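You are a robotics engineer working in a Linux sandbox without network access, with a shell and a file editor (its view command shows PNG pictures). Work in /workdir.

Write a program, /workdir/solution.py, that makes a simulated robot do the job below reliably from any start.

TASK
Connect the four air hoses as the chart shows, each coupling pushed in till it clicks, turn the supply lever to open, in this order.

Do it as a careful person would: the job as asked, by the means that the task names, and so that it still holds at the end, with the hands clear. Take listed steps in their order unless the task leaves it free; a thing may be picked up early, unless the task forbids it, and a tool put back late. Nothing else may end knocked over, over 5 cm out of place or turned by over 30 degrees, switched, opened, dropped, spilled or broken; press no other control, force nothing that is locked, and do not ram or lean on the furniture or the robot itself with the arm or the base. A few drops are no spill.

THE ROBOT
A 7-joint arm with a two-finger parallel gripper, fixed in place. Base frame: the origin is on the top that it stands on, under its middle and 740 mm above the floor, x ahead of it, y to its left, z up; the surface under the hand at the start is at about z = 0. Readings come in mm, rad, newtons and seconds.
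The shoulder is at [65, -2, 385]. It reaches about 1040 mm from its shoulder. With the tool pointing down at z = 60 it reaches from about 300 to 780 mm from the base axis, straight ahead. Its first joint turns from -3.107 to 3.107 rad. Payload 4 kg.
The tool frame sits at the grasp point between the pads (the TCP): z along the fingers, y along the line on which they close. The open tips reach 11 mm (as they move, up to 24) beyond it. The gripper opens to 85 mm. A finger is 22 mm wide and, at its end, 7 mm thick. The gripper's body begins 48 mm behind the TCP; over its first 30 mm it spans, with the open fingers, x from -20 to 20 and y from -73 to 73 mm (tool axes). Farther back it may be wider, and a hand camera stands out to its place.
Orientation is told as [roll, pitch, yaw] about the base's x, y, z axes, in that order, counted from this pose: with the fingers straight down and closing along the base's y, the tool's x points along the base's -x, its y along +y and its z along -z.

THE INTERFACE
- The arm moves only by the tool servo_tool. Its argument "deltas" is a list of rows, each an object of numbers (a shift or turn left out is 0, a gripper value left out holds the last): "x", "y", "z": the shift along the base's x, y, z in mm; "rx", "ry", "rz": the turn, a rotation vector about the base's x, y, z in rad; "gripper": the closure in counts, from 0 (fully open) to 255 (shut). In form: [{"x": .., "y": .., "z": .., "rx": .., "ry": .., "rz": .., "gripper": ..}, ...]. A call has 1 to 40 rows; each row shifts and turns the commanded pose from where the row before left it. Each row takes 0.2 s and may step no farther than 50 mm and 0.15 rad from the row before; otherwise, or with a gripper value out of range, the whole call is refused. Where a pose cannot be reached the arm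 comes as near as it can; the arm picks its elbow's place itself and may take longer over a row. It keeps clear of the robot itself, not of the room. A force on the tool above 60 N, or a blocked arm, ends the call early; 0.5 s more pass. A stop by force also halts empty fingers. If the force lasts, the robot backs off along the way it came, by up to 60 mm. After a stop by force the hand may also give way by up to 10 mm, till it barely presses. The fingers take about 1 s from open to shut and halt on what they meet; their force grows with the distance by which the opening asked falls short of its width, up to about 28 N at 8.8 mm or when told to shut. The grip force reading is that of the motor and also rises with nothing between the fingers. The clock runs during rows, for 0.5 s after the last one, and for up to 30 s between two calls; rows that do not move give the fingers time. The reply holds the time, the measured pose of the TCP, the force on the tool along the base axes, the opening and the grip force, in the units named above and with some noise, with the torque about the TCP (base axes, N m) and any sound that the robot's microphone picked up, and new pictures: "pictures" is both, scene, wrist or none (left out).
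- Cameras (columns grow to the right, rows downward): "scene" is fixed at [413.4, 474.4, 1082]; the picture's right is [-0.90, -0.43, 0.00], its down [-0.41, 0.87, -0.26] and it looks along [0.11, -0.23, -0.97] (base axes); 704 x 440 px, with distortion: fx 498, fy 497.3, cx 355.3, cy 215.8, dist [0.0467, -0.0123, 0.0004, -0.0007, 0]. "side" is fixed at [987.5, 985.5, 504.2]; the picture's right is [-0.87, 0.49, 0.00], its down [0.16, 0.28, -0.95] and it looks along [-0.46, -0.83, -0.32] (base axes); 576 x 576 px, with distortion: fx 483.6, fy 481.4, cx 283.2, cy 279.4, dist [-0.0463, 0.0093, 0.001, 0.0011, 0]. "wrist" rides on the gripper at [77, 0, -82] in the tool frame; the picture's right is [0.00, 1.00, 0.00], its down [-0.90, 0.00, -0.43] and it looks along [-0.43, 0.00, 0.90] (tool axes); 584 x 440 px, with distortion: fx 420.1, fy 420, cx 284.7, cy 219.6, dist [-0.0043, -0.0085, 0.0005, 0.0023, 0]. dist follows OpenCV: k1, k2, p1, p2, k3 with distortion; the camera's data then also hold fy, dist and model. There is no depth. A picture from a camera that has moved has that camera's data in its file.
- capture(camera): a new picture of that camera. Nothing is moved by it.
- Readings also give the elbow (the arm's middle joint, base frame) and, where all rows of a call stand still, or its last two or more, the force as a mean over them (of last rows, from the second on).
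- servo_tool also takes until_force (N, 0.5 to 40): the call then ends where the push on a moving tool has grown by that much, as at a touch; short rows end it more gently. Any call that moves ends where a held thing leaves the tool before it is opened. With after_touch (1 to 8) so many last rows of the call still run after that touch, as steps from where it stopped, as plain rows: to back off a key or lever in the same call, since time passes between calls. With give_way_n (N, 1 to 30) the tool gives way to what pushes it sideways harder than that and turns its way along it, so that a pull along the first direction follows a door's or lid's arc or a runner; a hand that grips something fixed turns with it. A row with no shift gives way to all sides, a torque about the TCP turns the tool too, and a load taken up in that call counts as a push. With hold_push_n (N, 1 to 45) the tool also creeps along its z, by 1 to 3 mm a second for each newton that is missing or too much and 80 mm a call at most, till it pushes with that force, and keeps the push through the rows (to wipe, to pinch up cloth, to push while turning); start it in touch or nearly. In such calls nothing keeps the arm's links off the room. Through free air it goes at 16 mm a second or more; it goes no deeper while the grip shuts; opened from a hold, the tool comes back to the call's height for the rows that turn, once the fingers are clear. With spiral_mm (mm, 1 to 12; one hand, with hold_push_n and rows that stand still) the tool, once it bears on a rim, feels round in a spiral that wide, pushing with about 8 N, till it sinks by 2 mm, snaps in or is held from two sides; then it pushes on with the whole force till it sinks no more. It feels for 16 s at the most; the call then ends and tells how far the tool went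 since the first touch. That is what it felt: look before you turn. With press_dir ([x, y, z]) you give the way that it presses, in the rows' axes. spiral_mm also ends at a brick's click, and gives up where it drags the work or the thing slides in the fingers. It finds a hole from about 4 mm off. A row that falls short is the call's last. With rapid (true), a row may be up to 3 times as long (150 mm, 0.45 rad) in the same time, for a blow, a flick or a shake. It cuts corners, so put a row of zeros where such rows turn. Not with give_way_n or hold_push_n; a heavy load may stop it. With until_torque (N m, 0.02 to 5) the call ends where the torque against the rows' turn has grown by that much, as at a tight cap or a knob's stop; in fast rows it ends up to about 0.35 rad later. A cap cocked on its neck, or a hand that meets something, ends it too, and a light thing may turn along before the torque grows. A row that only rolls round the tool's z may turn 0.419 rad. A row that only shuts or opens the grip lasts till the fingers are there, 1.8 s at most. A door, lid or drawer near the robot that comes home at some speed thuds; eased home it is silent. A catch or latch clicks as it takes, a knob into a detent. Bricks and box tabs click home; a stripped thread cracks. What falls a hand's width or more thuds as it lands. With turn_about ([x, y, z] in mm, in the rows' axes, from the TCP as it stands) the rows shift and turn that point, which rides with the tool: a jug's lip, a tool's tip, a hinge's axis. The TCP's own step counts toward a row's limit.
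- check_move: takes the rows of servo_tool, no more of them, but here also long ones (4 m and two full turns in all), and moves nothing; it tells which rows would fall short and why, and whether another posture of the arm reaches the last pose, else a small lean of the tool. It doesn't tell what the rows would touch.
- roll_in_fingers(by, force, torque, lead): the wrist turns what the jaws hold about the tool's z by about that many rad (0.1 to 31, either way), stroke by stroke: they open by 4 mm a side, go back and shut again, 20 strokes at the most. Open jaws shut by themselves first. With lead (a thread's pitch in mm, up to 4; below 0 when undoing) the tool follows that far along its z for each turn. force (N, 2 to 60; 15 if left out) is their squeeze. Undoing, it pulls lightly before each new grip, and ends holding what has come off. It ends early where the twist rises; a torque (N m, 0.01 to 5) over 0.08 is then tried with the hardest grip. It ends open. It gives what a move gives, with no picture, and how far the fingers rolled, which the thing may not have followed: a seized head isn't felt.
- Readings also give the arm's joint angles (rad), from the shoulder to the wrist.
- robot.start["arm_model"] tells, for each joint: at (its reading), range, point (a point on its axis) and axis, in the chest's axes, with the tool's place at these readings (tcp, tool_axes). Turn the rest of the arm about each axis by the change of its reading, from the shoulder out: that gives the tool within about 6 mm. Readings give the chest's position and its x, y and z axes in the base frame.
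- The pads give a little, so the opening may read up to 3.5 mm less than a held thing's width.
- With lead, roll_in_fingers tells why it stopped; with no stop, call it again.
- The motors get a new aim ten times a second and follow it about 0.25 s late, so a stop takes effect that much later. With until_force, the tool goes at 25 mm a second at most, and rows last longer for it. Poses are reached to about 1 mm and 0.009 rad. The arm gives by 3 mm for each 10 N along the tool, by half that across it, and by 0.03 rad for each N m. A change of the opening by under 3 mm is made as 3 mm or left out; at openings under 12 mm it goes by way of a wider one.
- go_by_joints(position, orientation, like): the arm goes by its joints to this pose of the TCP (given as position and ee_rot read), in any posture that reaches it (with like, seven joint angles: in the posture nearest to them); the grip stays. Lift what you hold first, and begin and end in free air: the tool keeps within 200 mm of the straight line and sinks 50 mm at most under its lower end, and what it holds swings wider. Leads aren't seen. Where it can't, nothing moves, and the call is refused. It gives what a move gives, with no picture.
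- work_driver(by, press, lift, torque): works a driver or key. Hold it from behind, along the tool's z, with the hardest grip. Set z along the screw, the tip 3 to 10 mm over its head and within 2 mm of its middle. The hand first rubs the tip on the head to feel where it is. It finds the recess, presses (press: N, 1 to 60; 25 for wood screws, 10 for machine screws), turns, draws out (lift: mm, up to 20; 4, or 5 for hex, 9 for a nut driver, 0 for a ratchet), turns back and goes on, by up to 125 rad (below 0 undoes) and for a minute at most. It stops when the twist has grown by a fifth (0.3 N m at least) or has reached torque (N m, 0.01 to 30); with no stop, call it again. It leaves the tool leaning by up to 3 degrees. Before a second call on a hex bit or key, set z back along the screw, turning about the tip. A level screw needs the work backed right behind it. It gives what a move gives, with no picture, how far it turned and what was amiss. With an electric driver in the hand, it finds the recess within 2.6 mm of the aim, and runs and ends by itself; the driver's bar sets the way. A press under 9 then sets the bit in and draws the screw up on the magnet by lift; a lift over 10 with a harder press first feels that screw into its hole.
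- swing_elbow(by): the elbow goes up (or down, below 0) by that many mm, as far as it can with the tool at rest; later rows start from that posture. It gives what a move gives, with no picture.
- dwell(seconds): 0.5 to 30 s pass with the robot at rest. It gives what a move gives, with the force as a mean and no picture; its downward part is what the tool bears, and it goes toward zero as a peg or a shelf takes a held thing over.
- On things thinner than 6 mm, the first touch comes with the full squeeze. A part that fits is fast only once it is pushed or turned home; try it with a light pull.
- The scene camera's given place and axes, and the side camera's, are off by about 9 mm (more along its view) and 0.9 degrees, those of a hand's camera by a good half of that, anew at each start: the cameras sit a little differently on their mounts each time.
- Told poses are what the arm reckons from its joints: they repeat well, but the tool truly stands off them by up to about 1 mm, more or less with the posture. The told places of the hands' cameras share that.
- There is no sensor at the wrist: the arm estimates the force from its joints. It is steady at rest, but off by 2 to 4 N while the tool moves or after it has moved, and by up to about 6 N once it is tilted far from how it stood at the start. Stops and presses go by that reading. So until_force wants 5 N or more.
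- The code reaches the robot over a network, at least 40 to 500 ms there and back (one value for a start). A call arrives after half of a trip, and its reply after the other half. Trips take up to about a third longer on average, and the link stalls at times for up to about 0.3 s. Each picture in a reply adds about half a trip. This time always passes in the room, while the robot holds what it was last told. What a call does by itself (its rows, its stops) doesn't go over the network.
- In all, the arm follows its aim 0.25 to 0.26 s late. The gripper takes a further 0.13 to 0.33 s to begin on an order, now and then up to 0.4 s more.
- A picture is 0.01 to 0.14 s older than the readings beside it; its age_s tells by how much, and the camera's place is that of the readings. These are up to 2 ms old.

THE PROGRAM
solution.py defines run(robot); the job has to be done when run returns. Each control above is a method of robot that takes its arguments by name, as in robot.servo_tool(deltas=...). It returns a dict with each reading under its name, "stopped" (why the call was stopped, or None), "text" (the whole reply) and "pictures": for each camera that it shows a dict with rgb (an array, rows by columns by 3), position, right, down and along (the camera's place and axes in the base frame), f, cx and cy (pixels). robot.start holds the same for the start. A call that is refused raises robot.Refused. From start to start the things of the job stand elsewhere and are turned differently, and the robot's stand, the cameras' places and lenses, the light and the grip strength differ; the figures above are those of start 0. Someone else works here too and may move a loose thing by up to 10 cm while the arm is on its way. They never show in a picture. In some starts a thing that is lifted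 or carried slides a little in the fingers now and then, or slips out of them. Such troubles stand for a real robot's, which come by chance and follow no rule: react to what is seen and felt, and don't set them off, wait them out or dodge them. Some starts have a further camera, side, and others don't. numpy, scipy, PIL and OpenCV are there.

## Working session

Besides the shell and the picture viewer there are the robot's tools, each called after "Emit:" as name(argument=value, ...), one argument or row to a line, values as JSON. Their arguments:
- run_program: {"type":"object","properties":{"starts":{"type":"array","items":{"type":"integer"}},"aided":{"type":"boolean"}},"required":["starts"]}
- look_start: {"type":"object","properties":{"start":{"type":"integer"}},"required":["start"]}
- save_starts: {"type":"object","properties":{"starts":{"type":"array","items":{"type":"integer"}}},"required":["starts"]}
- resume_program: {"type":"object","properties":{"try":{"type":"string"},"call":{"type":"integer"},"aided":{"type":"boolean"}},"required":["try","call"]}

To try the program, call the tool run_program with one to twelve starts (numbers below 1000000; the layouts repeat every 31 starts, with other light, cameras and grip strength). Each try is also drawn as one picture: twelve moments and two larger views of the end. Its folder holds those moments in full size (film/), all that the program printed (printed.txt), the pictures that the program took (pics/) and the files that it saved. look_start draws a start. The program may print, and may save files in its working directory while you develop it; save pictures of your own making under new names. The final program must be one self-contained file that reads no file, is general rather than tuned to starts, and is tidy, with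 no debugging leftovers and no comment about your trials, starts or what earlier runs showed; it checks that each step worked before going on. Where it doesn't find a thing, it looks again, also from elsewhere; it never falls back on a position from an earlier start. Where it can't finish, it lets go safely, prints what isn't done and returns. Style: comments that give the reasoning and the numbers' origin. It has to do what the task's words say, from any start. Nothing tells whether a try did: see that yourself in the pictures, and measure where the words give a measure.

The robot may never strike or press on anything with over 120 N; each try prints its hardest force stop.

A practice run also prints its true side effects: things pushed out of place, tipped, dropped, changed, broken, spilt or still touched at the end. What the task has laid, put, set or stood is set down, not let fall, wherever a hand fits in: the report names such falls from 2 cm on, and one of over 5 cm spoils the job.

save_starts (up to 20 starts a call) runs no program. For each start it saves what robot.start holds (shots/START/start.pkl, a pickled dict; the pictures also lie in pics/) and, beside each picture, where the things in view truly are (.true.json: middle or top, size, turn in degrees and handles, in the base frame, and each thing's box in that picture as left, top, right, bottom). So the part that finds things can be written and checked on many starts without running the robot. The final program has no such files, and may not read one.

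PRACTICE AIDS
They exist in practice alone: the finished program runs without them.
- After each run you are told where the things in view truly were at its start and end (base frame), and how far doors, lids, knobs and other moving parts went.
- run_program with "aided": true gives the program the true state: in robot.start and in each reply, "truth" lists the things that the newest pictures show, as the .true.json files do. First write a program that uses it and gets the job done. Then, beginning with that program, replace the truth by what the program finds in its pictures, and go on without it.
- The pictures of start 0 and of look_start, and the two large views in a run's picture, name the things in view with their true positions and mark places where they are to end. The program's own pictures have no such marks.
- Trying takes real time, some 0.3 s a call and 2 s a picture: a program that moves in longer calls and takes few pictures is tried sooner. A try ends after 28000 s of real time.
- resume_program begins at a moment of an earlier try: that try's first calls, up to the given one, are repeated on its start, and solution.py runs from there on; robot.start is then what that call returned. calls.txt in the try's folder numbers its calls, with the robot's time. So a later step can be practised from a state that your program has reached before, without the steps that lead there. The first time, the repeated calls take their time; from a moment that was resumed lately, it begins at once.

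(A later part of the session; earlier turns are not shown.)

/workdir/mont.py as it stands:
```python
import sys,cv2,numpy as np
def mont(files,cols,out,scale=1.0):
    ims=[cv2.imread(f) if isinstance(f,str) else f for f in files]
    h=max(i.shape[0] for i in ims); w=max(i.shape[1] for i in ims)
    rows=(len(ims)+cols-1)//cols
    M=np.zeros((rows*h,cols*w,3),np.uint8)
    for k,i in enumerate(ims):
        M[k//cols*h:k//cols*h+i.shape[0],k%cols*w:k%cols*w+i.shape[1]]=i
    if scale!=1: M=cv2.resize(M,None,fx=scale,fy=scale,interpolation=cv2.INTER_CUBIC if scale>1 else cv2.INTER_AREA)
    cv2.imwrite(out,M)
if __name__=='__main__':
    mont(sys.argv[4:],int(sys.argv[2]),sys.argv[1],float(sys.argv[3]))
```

Emit:
run_program(
  starts=[31000,41234,52003,63777,74501,85019,96420,107311,218642,329753,440864,551975],
)

```text
start 31000: the program ran to its end; ended at 727 s after 453 calls; force stops 0; side effects: none; picture: runs/036_start31000/film.png
truly, at the start (base frame, mm): blue air hose middle [549.0, 205.0, 3.0]; blue hose coupling middle [761.0, 194.0, 7.0], turned -93.0 degrees; blue hose coupling middle [337.0, 220.0, 7.0], turned -93.0 degrees; black air hose middle [428.0, 171.0, 3.0]; black hose coupling middle [640.0, 169.0, 7.0], turned -90.0 degrees; black hose coupling middle [215.0, 168.0, 7.0], turned -90.0 degrees; red air hose middle [511.0, 327.0, 3.0]; red hose coupling middle [724.0, 328.0, 7.0], turned -90.0 degrees; red hose coupling middle [299.0, 330.0, 7.0], turned -90.0 degrees; yellow air hose middle [459.0, 245.0, 3.0]; yellow hose coupling middle [672.0, 237.0, 7.0], turned -92.0 degrees; yellow hose coupling middle [247.0, 250.0, 7.0], turned -92.0 degrees; supply lever middle [421.0, 70.0, 108.0], turned to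 0.0 degrees (shut 0.0, open 90.0)
truly, at the end (base frame, mm): blue air hose middle [574.0, 226.0, 25.0]; blue hose coupling middle [507.0, 119.0, 40.0], turned 1.0 degrees; blue hose coupling middle [630.0, 119.0, 40.0], turned 179.0 degrees; black air hose middle [552.0, 213.0, 23.0]; black hose coupling middle [670.0, 119.0, 40.0], turned 0.0 degrees; black hose coupling middle [431.0, 119.0, 40.0], turned -180.0 degrees; red air hose middle [368.0, 221.0, 23.0]; red hose coupling middle [469.0, 119.0, 40.0], turned 180.0 degrees; red hose coupling middle [270.0, 120.0, 40.0], turned 1.0 degrees; yellow air hose middle [311.0, 227.0, 22.0]; yellow hose coupling middle [393.0, 120.0, 40.0], turned 179.0 degrees; yellow hose coupling middle [230.0, 120.0, 40.0], turned -1.0 degrees; supply lever middle [400.0, 91.0, 108.0], turned to 90.0 degrees (shut 0.0, open 90.0); piping chart middle [827.0, -14.0, 133.0], turned -165.0 degrees
truly, parts that move: supply lever turns from 0 (shut) to 90 (open) degrees: 0 at the start, 0 to 90 on the way, 90 at the end
All four hoses are connected as the chart shows, and the supply is open.

start 41234: the program ran to its end; ended at 604 s after 399 calls; force stops 0; side effects: none; picture: runs/036_start41234/film.png
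truly, at the start (base frame, mm): blue air hose middle [608.0, 137.0, 4.0]; blue hose coupling middle [819.0, 163.0, 7.0], turned -83.0 degrees; blue hose coupling middle [397.0, 111.0, 7.0], turned -85.0 degrees; black air hose middle [455.0, 117.0, 3.0]; black hose coupling middle [667.0, 106.0, 7.0], turned -92.0 degrees; black hose coupling middle [242.0, 123.0, 7.0], turned -92.0 degrees; red air hose middle [553.0, 271.0, 3.0]; red hose coupling middle [765.0, 250.0, 7.0], turned -96.0 degrees; red hose coupling middle [342.0, 296.0, 7.0], turned -96.0 degrees; yellow air hose middle [402.0, 205.0, 3.0]; yellow hose coupling middle [612.0, 172.0, 7.0], turned -98.0 degrees; yellow hose coupling middle [192.0, 234.0, 7.0], turned -98.0 degrees; supply lever middle [471.0, 20.0, 108.0], turned to 0.0 degrees (shut 0.0, open 90.0)
truly, at the end (base frame, mm): blue air hose middle [624.0, 176.0, 22.0]; blue hose coupling middle [557.0, 69.0, 40.0], turned 1.0 degrees; blue hose coupling middle [680.0, 69.0, 40.0], turned 180.0 degrees; black air hose middle [603.0, 164.0, 30.0]; black hose coupling middle [720.0, 69.0, 40.0], turned -1.0 degrees; black hose coupling middle [481.0, 69.0, 40.0], turned -2.0 degrees; red air hose middle [418.0, 172.0, 27.0]; red hose coupling middle [519.0, 69.0, 40.0], turned -180.0 degrees; red hose coupling middle [320.0, 70.0, 40.0], turned 0.0 degrees; yellow air hose middle [363.0, 176.0, 21.0]; yellow hose coupling middle [443.0, 69.0, 40.0], turned -180.0 degrees; yellow hose coupling middle [280.0, 69.0, 40.0], turned 0.0 degrees; supply lever middle [450.0, 41.0, 108.0], turned to 90.0 degrees (shut 0.0, open 90.0)
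truly, parts that move: supply lever turns from 0 (shut) to 90 (open) degrees: 0 at the start, 0 to 90 on the way, 90 at the end
All four hoses are connected as the chart shows, and the supply is open.

start 52003: the program ran to its end; ended at 797 s after 462 calls; force stops 0; side effects: none; picture: runs/036_start52003/film.png
truly, at the start (base frame, mm): blue air hose middle [282.0, 224.0, 3.0]; blue hose coupling middle [494.0, 216.0, 7.0], turned -93.0 degrees; blue hose coupling middle [70.0, 235.0, 7.0], turned -93.0 degrees; black air hose middle [529.0, 112.0, 3.0]; black hose coupling middle [737.0, 70.0, 7.0], turned -101.0 degrees; black hose coupling middle [320.0, 151.0, 7.0], turned -101.0 degrees; red air hose middle [388.0, 303.0, 3.0]; red hose coupling middle [600.0, 286.0, 7.0], turned -95.0 degrees; red hose coupling middle [176.0, 325.0, 7.0], turned -95.0 degrees; yellow air hose middle [351.0, 84.0, 3.0]; yellow hose coupling middle [563.0, 93.0, 7.0], turned -87.0 degrees; yellow hose coupling middle [139.0, 72.0, 7.0], turned -87.0 degrees; supply lever middle [371.0, 20.0, 108.0], turned to 0.0 degrees (shut 0.0, open 90.0)
truly, at the end (base frame, mm): blue air hose middle [522.0, 179.0, 24.0]; blue hose coupling middle [580.0, 70.0, 40.0], turned 1.0 degrees; blue hose coupling middle [457.0, 70.0, 40.0], turned -180.0 degrees; black air hose middle [512.0, 165.0, 30.0]; black hose coupling middle [620.0, 70.0, 40.0], turned 180.0 degrees; black hose coupling middle [382.0, 71.0, 40.0], turned 0.0 degrees; red air hose middle [318.0, 172.0, 24.0]; red hose coupling middle [419.0, 70.0, 40.0], turned -179.0 degrees; red hose coupling middle [220.0, 70.0, 40.0], turned -1.0 degrees; yellow air hose middle [259.0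, 176.0, 21.0]; yellow hose coupling middle [343.0, 70.0, 40.0], turned -179.0 degrees; yellow hose coupling middle [180.0, 70.0, 40.0], turned 0.0 degrees; supply lever middle [350.0, 41.0, 108.0], turned to 90.0 degrees (shut 0.0, open 90.0)
truly, parts that move: supply lever turns from 0 (shut) to 90 (open) degrees: 0 at the start, 0 to 90 on the way, 90 at the end
All four hoses are connected as the chart shows, and the supply is open.

start 63777: the program ran to its end; ended at 1052 s after 578 calls; force stops 0; side effects: none; picture: runs/036_start63777/film.png
truly, at the start (base frame, mm): blue air hose middle [522.0, 230.0, 3.0]; blue hose coupling middle [726.0, 288.0, 7.0], turned -74.0 degrees; blue hose coupling middle [317.0, 172.0, 7.0], turned -69.0 degrees; black air hose middle [739.0, 151.0, 3.0]; black hose coupling middle [941.0, 86.0, 7.0], turned -107.0 degrees; black hose coupling middle [537.0, 217.0, 7.0], turned -106.0 degrees; red air hose middle [553.0, 357.0, 3.0]; red hose coupling middle [765.0, 376.0, 7.0], turned -85.0 degrees; red hose coupling middle [342.0, 341.0, 7.0], turned -85.0 degrees; yellow air hose middle [595.0, 163.0, 4.0]; yellow hose coupling middle [808.0, 166.0, 7.0], turned -89.0 degrees; yellow hose coupling middle [384.0, 182.0, 8.0], turned 73.0 degrees; supply lever middle [571.0, 70.0, 108.0], turned to 0.0 degrees (shut 0.0, open 90.0)
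truly, at the end (base frame, mm): blue air hose middle [713.0, 229.0, 22.0]; blue hose coupling middle [780.0, 120.0, 40.0], turned 179.0 degrees; blue hose coupling middle [657.0, 120.0, 40.0], turned -180.0 degrees; black air hose middle [693.0, 215.0, 29.0]; black hose coupling middle [820.0, 120.0, 40.0], turned 179.0 degrees; black hose coupling middle [581.0, 120.0, 40.0], turned 1.0 degrees; red air hose middle [518.0, 222.0, 24.0]; red hose coupling middle [619.0, 120.0, 40.0], turned -179.0 degrees; red hose coupling middle [420.0, 120.0, 40.0], turned 0.0 degrees; yellow air hose middle [453.0, 224.0, 21.0]; yellow hose coupling middle [380.0, 120.0, 40.0], turned 179.0 degrees; yellow hose coupling middle [543.0, 120.0, 40.0], turned -179.0 degrees; supply lever middle [550.0, 91.0, 108.0], turned to 90.0 degrees (shut 0.0, open 90.0)
truly, parts that move: supply lever turns from 0 (shut) to 90 (open) degrees: 0 at the start, 0 to 90 on the way, 90 at the end
All four hoses are connected as the chart shows, and the supply is open.

start 74501: the program ran to its end; ended at 568 s after 357 calls; force stops 0; side effects: none; picture: runs/036_start74501/film.png
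truly, at the start (base frame, mm): blue air hose middle [414.0, 300.0, 3.0]; blue hose coupling middle [624.0, 267.0, 7.0], turned -99.0 degrees; blue hose coupling middle [205.0, 338.0, 7.0], turned -101.0 degrees; black air hose middle [487.0, 220.0, 3.0]; black hose coupling middle [699.0, 234.0, 7.0], turned -86.0 degrees; black hose coupling middle [276.0, 202.0, 7.0], turned -86.0 degrees; red air hose middle [518.0, 379.0, 3.0]; red hose coupling middle [730.0, 401.0, 7.0], turned -84.0 degrees; red hose coupling middle [307.0, 360.0, 7.0], turned -84.0 degrees; yellow air hose middle [569.0, 304.0, 3.0]; yellow hose coupling middle [780.0, 285.0, 7.0], turned -94.0 degrees; yellow hose coupling middle [357.0, 324.0, 7.0], turned -98.0 degrees; supply lever middle [471.0, 120.0, 108.0], turned to 0.0 degrees (shut 0.0, open 90.0)
truly, at the end (base frame, mm): blue air hose middle [621.0, 279.0, 24.0]; blue hose coupling middle [680.0, 169.0, 40.0], turned 0.0 degrees; blue hose coupling middle [557.0, 169.0, 40.0], turned -178.0 degrees; black air hose middle [599.0, 264.0, 20.0]; black hose coupling middle [720.0, 169.0, 40.0], turned -180.0 degrees; black hose coupling middle [481.0, 169.0, 40.0], turned -1.0 degrees; red air hose middle [418.0, 271.0, 21.0]; red hose coupling middle [519.0, 169.0, 40.0], turned -180.0 degrees; red hose coupling middle [320.0, 169.0, 40.0], turned 0.0 degrees; yellow air hose middle [362.0, 273.0, 21.0]; yellow hose coupling middle [280.0, 169.0, 40.0], turned -180.0 degrees; yellow hose coupling middle [443.0, 169.0, 40.0], turned 1.0 degrees; supply lever middle [450.0, 141.0, 108.0], turned to 90.0 degrees (shut 0.0, open 90.0)
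truly, parts that move: supply lever turns from 0 (shut) to 90 (open) degrees: 0 at the start, 0 to 90 on the way, 90 at the end
All four hoses are connected as the chart shows, and the supply is open.

start 85019: the program ran to its end; ended at 584 s after 402 calls; force stops 0; side effects: none; picture: runs/036_start85019/film.png
truly, at the start (base frame, mm): blue air hose middle [454.0, 74.0, 3.0]; blue hose coupling middle [662.0, 119.0, 7.0], turned -78.0 degrees; blue hose coupling middle [247.0, 31.0, 7.0], turned -77.0 degrees; black air hose middle [614.0, 40.0, 5.0]; black hose coupling middle [823.0, 56.0, 7.0], turned -97.0 degrees; black hose coupling middle [412.0, -20.0, 7.0], turned -71.0 degrees; red air hose middle [537.0, 187.0, 3.0]; red hose coupling middle [750.0, 193.0, 7.0], turned -89.0 degrees; red hose coupling middle [325.0, 185.0, 7.0], turned -89.0 degrees; yellow air hose middle [551.0, 25.0, 4.0]; yellow hose coupling middle [759.0, -17.0, 7.0], turned 82.0 degrees; yellow hose coupling middle [341.0, 41.0, 7.0], turned -89.0 degrees; supply lever middle [521.0, -80.0, 108.0], turned to 0.0 degrees (shut 0.0, open 90.0)
truly, at the end (base frame, mm): blue air hose middle [666.0, 77.0, 21.0]; blue hose coupling middle [730.0, -31.0, 40.0], turned -180.0 degrees; blue hose coupling middle [607.0, -31.0, 40.0], turned 1.0 degrees; black air hose middle [650.0, 64.0, 29.0]; black hose coupling middle [531.0, -31.0, 40.0], turned -180.0 degrees; black hose coupling middle [770.0, -31.0, 40.0], turned -180.0 degrees; red air hose middle [468.0, 71.0, 20.0]; red hose coupling middle [569.0, -31.0, 40.0], turned -179.0 degrees; red hose coupling middle [370.0, -31.0, 40.0], turned 0.0 degrees; yellow air hose middle [410.0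, 76.0, 21.0]; yellow hose coupling middle [493.0, -31.0, 40.0], turned 179.0 degrees; yellow hose coupling middle [330.0, -30.0, 40.0], turned 0.0 degrees; supply lever middle [500.0, -59.0, 108.0], turned to 90.0 degrees (shut 0.0, open 90.0)
truly, parts that move: supply lever turns from 0 (shut) to 90 (open) degrees: 0 at the start, 0 to 90 on the way, 90 at the end
All four hoses are connected as the chart shows, and the supply is open.

start 96420: the program ran to its end; ended at 788 s after 531 calls; force stops 0; side effects: none; picture: runs/036_start96420/film.png
truly, at the start (base frame, mm): blue air hose middle [522.0, 230.0, 3.0]; blue hose coupling middle [726.0, 288.0, 7.0], turned -74.0 degrees; blue hose coupling middle [317.0, 172.0, 7.0], turned -69.0 degrees; black air hose middle [739.0, 151.0, 3.0]; black hose coupling middle [941.0, 86.0, 7.0], turned -107.0 degrees; black hose coupling middle [537.0, 217.0, 7.0], turned -106.0 degrees; red air hose middle [554.0, 357.0, 3.0]; red hose coupling middle [765.0, 376.0, 7.0], turned -85.0 degrees; red hose coupling middle [342.0, 341.0, 7.0], turned -85.0 degrees; yellow air hose middle [595.0, 163.0, 4.0]; yellow hose coupling middle [808.0, 166.0, 7.0], turned -89.0 degrees; yellow hose coupling middle [384.0, 182.0, 8.0], turned 73.0 degrees; supply lever middle [571.0, 70.0, 108.0], turned to 0.0 degrees (shut 0.0, open 90.0)
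truly, at the end (base frame, mm): blue air hose middle [721.0, 224.0, 22.0]; blue hose coupling middle [657.0, 119.0, 40.0], turned 179.0 degrees; blue hose coupling middle [780.0, 119.0, 40.0], turned -180.0 degrees; black air hose middle [698.0, 216.0, 27.0]; black hose coupling middle [820.0, 119.0, 40.0], turned -178.0 degrees; black hose coupling middle [581.0, 120.0, 40.0], turned 1.0 degrees; red air hose middle [518.0, 222.0, 24.0]; red hose coupling middle [619.0, 119.0, 40.0], turned -179.0 degrees; red hose coupling middle [420.0, 120.0, 40.0], turned -1.0 degrees; yellow air hose middle [461.0, 225.0, 22.0]; yellow hose coupling middle [380.0, 120.0, 40.0], turned -179.0 degrees; yellow hose coupling middle [543.0, 119.0, 40.0], turned -179.0 degrees; supply lever middle [550.0, 91.0, 108.0], turned to 90.0 degrees (shut 0.0, open 90.0)
truly, parts that move: supply lever turns from 0 (shut) to 90 (open) degrees: 0 at the start, 0 to 90 on the way, 90 at the end
All four hoses are connected as the chart shows, and the supply is open.

start 107311: the program ran to its end; ended at 631 s after 420 calls; force stops 0; side effects: none; picture: runs/036_start107311/film.png
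truly, at the start (base frame, mm): blue air hose middle [587.0, 209.0, 3.0]; blue hose coupling middle [799.0, 187.0, 7.0], turned -96.0 degrees; blue hose coupling middle [376.0, 232.0, 7.0], turned -95.0 degrees; black air hose middle [531.0, 187.0, 6.0]; black hose coupling middle [731.0, 150.0, 7.0], turned -88.0 degrees; black hose coupling middle [373.0, 312.0, 7.0], turned -148.0 degrees; red air hose middle [625.0, 314.0, 3.0]; red hose coupling middle [832.0, 265.0, 7.0], turned -104.0 degrees; red hose coupling middle [419.0, 367.0, 7.0], turned -104.0 degrees; yellow air hose middle [432.0, 151.0, 4.0]; yellow hose coupling middle [639.0, 133.0, 7.0], turned 75.0 degrees; yellow hose coupling middle [224.0, 117.0, 7.0], turned -78.0 degrees; supply lever middle [521.0, 20.0, 108.0], turned to 0.0 degrees (shut 0.0, open 90.0)
truly, at the end (base frame, mm): blue air hose middle [670.0, 177.0, 22.0]; blue hose coupling middle [607.0, 69.0, 40.0], turned 1.0 degrees; blue hose coupling middle [730.0, 69.0, 40.0], turned -177.0 degrees; black air hose middle [641.0, 166.0, 29.0]; black hose coupling middle [531.0, 69.0, 40.0], turned 180.0 degrees; black hose coupling middle [770.0, 70.0, 40.0], turned 1.0 degrees; red air hose middle [468.0, 172.0, 25.0]; red hose coupling middle [569.0, 69.0, 40.0], turned -179.0 degrees; red hose coupling middle [370.0, 69.0, 40.0], turned 0.0 degrees; yellow air hose middle [410.0, 175.0, 20.0]; yellow hose coupling middle [493.0, 69.0, 40.0], turned 0.0 degrees; yellow hose coupling middle [330.0, 70.0, 40.0], turned 1.0 degrees; supply lever middle [500.0, 41.0, 108.0], turned to 90.0 degrees (shut 0.0, open 90.0)
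truly, parts that move: supply lever turns from 0 (shut) to 90 (open) degrees: 0 at the start, 0 to 90 on the way, 90 at the end
All four hoses are connected as the chart shows, and the supply is open.

start 218642: the program ran to its end; ended at 748 s after 502 calls; force stops 0; side effects: none; picture: runs/036_start218642/film.png
truly, at the start (base frame, mm): blue air hose middle [461.0, 313.0, 3.0]; blue hose coupling middle [671.0, 283.0, 7.0], turned -98.0 degrees; blue hose coupling middle [252.0, 349.0, 7.0], turned -98.0 degrees; black air hose middle [657.0, 153.0, 5.0]; black hose coupling middle [869.0, 144.0, 7.0], turned -89.0 degrees; black hose coupling middle [445.0, 170.0, 7.0], turned -96.0 degrees; red air hose middle [549.0, 349.0, 4.0]; red hose coupling middle [760.0, 379.0, 7.0], turned -84.0 degrees; red hose coupling middle [341.0, 308.0, 7.0], turned -79.0 degrees; yellow air hose middle [642.0, 182.0, 3.0]; yellow hose coupling middle [849.0, 221.0, 7.0], turned -87.0 degrees; yellow hose coupling middle [438.0, 125.0, 7.0], turned -80.0 degrees; supply lever middle [521.0, 70.0, 108.0], turned to 0.0 degrees (shut 0.0, open 90.0)
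truly, at the end (base frame, mm): blue air hose middle [667.0, 227.0, 24.0]; blue hose coupling middle [607.0, 119.0, 40.0], turned 1.0 degrees; blue hose coupling middle [730.0, 119.0, 40.0], turned -180.0 degrees; black air hose middle [656.0, 212.0, 29.0]; black hose coupling middle [531.0, 119.0, 40.0], turned 178.0 degrees; black hose coupling middle [770.0, 119.0, 40.0], turned 180.0 degrees; red air hose middle [472.0, 222.0, 32.0]; red hose coupling middle [370.0, 120.0, 40.0], turned 1.0 degrees; red hose coupling middle [569.0, 119.0, 40.0], turned -179.0 degrees; yellow air hose middle [413.0, 226.0, 25.0]; yellow hose coupling middle [493.0, 120.0, 40.0], turned -179.0 degrees; yellow hose coupling middle [330.0, 120.0, 40.0], turned 179.0 degrees; supply lever middle [500.0, 91.0, 108.0], turned to 90.0 degrees (shut 0.0, open 90.0)
truly, parts that move: supply lever turns from 0 (shut) to 90 (open) degrees: 0 at the start, 0 to 90 on the way, 90 at the end
All four hoses are connected as the chart shows, and the supply is open.

start 329753: the program ran to its end; ended at 995 s after 603 calls; force stops 0; side effects: none; picture: runs/036_start329753/film.png
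truly, at the start (base frame, mm): blue air hose middle [368.0, 150.0, 5.0]; blue hose coupling middle [579.0, 161.0, 7.0], turned -83.0 degrees; blue hose coupling middle [156.0, 164.0, 7.0], turned -96.0 degrees; black air hose middle [416.0, 25.0, 3.0]; black hose coupling middle [629.0, 18.0, 7.0], turned -91.0 degrees; black hose coupling middle [204.0, 28.0, 7.0], turned -91.0 degrees; red air hose middle [555.0, 121.0, 5.0]; red hose coupling middle [764.0, 88.0, 7.0], turned -96.0 degrees; red hose coupling middle [347.0, 164.0, 7.0], turned -99.0 degrees; yellow air hose middle [567.0, 106.0, 3.0]; yellow hose coupling middle [773.0, 158.0, 7.0], turned -75.0 degrees; yellow hose coupling middle [359.0, 64.0, 7.0], turned -83.0 degrees; supply lever middle [471.0, -80.0, 108.0], turned to 0.0 degrees (shut 0.0, open 90.0)
truly, at the end (base frame, mm): blue air hose middle [625.0, 78.0, 22.0]; blue hose coupling middle [680.0, -31.0, 40.0], turned 179.0 degrees; blue hose coupling middle [557.0, -31.0, 40.0], turned -180.0 degrees; black air hose middle [598.0, 68.0, 37.0]; black hose coupling middle [720.0, -30.0, 40.0], turned -179.0 degrees; black hose coupling middle [481.0, -31.0, 40.0], turned 1.0 degrees; red air hose middle [423.0, 71.0, 27.0]; red hose coupling middle [519.0, -31.0, 40.0], turned 0.0 degrees; red hose coupling middle [320.0, -31.0, 40.0], turned 0.0 degrees; yellow air hose middle [367.0, 76.0, 21.0]; yellow hose coupling middle [443.0, -31.0, 40.0], turned 180.0 degrees; yellow hose coupling middle [280.0, -30.0, 40.0], turned 0.0 degrees; supply lever middle [450.0, -59.0, 108.0], turned to 90.0 degrees (shut 0.0, open 90.0)
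truly, parts that move: supply lever turns from 0 (shut) to 90 (open) degrees: 0 at the start, 0 to 90 on the way, 90 at the end
All four hoses are connected as the chart shows, and the supply is open.

start 440864: the program ran to its end; ended at 785 s after 474 calls; force stops 0; side effects: none; picture: runs/036_start440864/film.png
truly, at the start (base frame, mm): blue air hose middle [490.0, 280.0, 5.0]; blue hose coupling middle [701.0, 294.0, 7.0], turned -89.0 degrees; blue hose coupling middle [285.0, 232.0, 7.0], turned -68.0 degrees; black air hose middle [402.0, 165.0, 3.0]; black hose coupling middle [612.0, 197.0, 7.0], turned -81.0 degrees; black hose coupling middle [192.0, 130.0, 7.0], turned -81.0 degrees; red air hose middle [363.0, 373.0, 3.0]; red hose coupling middle [575.0, 382.0, 7.0], turned -88.0 degrees; red hose coupling middle [150.0, 367.0, 7.0], turned -88.0 degrees; yellow air hose middle [333.0, 280.0, 3.0]; yellow hose coupling middle [543.0, 246.0, 7.0], turned -98.0 degrees; yellow hose coupling middle [123.0, 309.0, 7.0], turned -96.0 degrees; supply lever middle [371.0, 70.0, 108.0], turned to 0.0 degrees (shut 0.0, open 90.0)
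truly, at the end (base frame, mm): blue air hose middle [522.0, 227.0, 24.0]; blue hose coupling middle [457.0, 119.0, 40.0], turned 1.0 degrees; blue hose coupling middle [580.0, 119.0, 40.0], turned -180.0 degrees; black air hose middle [498.0, 215.0, 20.0]; black hose coupling middle [620.0, 120.0, 40.0], turned -178.0 degrees; black hose coupling middle [381.0, 119.0, 40.0], turned 0.0 degrees; red air hose middle [318.0, 221.0, 21.0]; red hose coupling middle [419.0, 119.0, 40.0], turned 180.0 degrees; red hose coupling middle [220.0, 120.0, 40.0], turned 0.0 degrees; yellow air hose middle [261.0, 226.0, 22.0]; yellow hose coupling middle [343.0, 119.0, 40.0], turned -179.0 degrees; yellow hose coupling middle [180.0, 120.0, 40.0], turned -1.0 degrees; supply lever middle [350.0, 91.0, 108.0], turned to 90.0 degrees (shut 0.0, open 90.0); piping chart middle [765.0, -35.0, 133.0], turned -171.0 degrees
truly, parts that move: supply lever turns from 0 (shut) to 90 (open) degrees: 0 at the start, 0 to 90 on the way, 90 at the end
All four hoses are connected as the chart shows, and the supply is open.

start 551975: the program ran to its end; ended at 676 s after 417 calls; force stops 0; side effects: none; picture: runs/036_start551975/film.png
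truly, at the start (base frame, mm): blue air hose middle [587.0, 209.0, 3.0]; blue hose coupling middle [799.0, 187.0, 7.0], turned -96.0 degrees; blue hose coupling middle [376.0, 232.0, 7.0], turned -95.0 degrees; black air hose middle [531.0, 187.0, 6.0]; black hose coupling middle [731.0, 150.0, 7.0], turned -88.0 degrees; black hose coupling middle [373.0, 312.0, 7.0], turned -148.0 degrees; red air hose middle [625.0, 314.0, 3.0]; red hose coupling middle [832.0, 265.0, 7.0], turned -104.0 degrees; red hose coupling middle [419.0, 367.0, 7.0], turned -104.0 degrees; yellow air hose middle [432.0, 151.0, 4.0]; yellow hose coupling middle [639.0, 133.0, 7.0], turned 75.0 degrees; yellow hose coupling middle [224.0, 117.0, 7.0], turned -78.0 degrees; supply lever middle [521.0, 20.0, 108.0], turned to 0.0 degrees (shut 0.0, open 90.0)
truly, at the end (base frame, mm): blue air hose middle [666.0, 179.0, 21.0]; blue hose coupling middle [607.0, 69.0, 40.0], turned -179.0 degrees; blue hose coupling middle [730.0, 69.0, 40.0], turned 0.0 degrees; black air hose middle [650.0, 162.0, 21.0]; black hose coupling middle [531.0, 70.0, 40.0], turned 179.0 degrees; black hose coupling middle [770.0, 69.0, 40.0], turned 179.0 degrees; red air hose middle [468.0, 171.0, 25.0]; red hose coupling middle [569.0, 69.0, 40.0], turned -180.0 degrees; red hose coupling middle [370.0, 70.0, 40.0], turned 1.0 degrees; yellow air hose middle [410.0, 175.0, 20.0]; yellow hose coupling middle [493.0, 69.0, 40.0], turned -1.0 degrees; yellow hose coupling middle [330.0, 69.0, 40.0], turned 0.0 degrees; supply lever middle [500.0, 41.0, 108.0], turned to 90.0 degrees (shut 0.0, open 90.0)
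truly, parts that move: supply lever turns from 0 (shut) to 90 (open) degrees: 0 at the start, 0 to 90 on the way, 90 at the end
All four hoses are connected as the chart shows, and the supply is open.
```

```bash
cd /workdir; cmp solution.py runs/036_start31000/solution.py && echo same; cat runs/036_*/calls.txt | awk '{$1="";$2="";print}' | sort | uniq -c; python - <<'E'
import glob
from mont import mont
mont([sorted(glob.glob(d+'/film/*'))[-1] for d in sorted(glob.glob('runs/036_*'))],4,'v/a.png',0.7)
E
python dev/sm.py 035 >/dev/null; sed -n 407p runs/035_start2025/calls.txt
```

```text
same
    860   s capture
    118   s go_by_joints
   4325   s servo_tool
    290   s swing_elbow
407 643.6 s servo_tool
```

View /workdir/v/a.png

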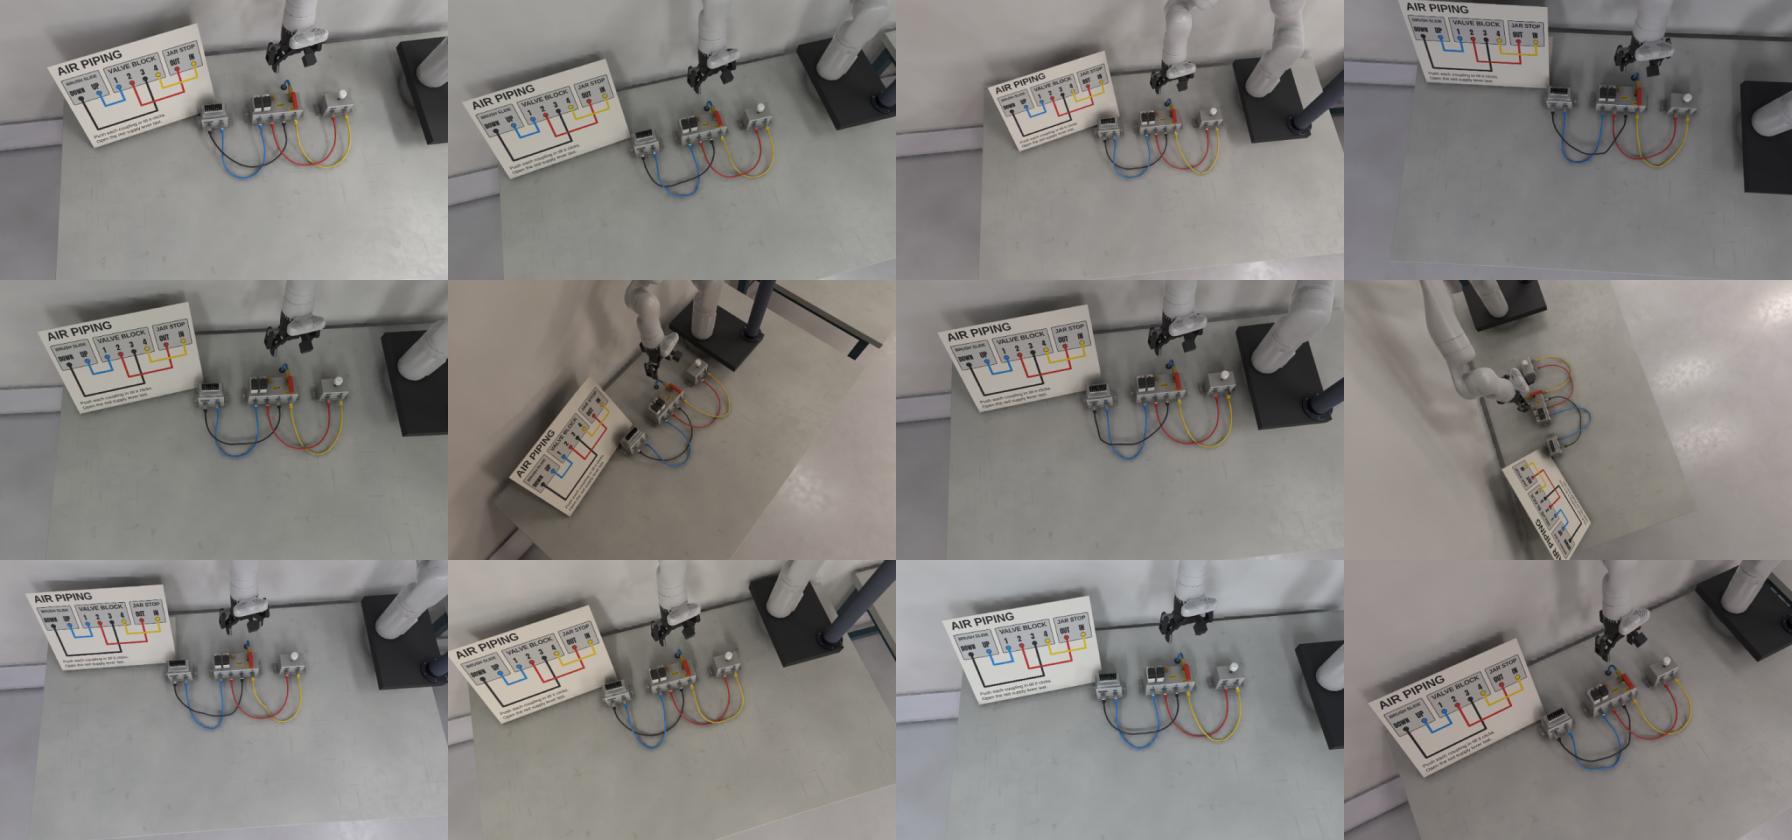

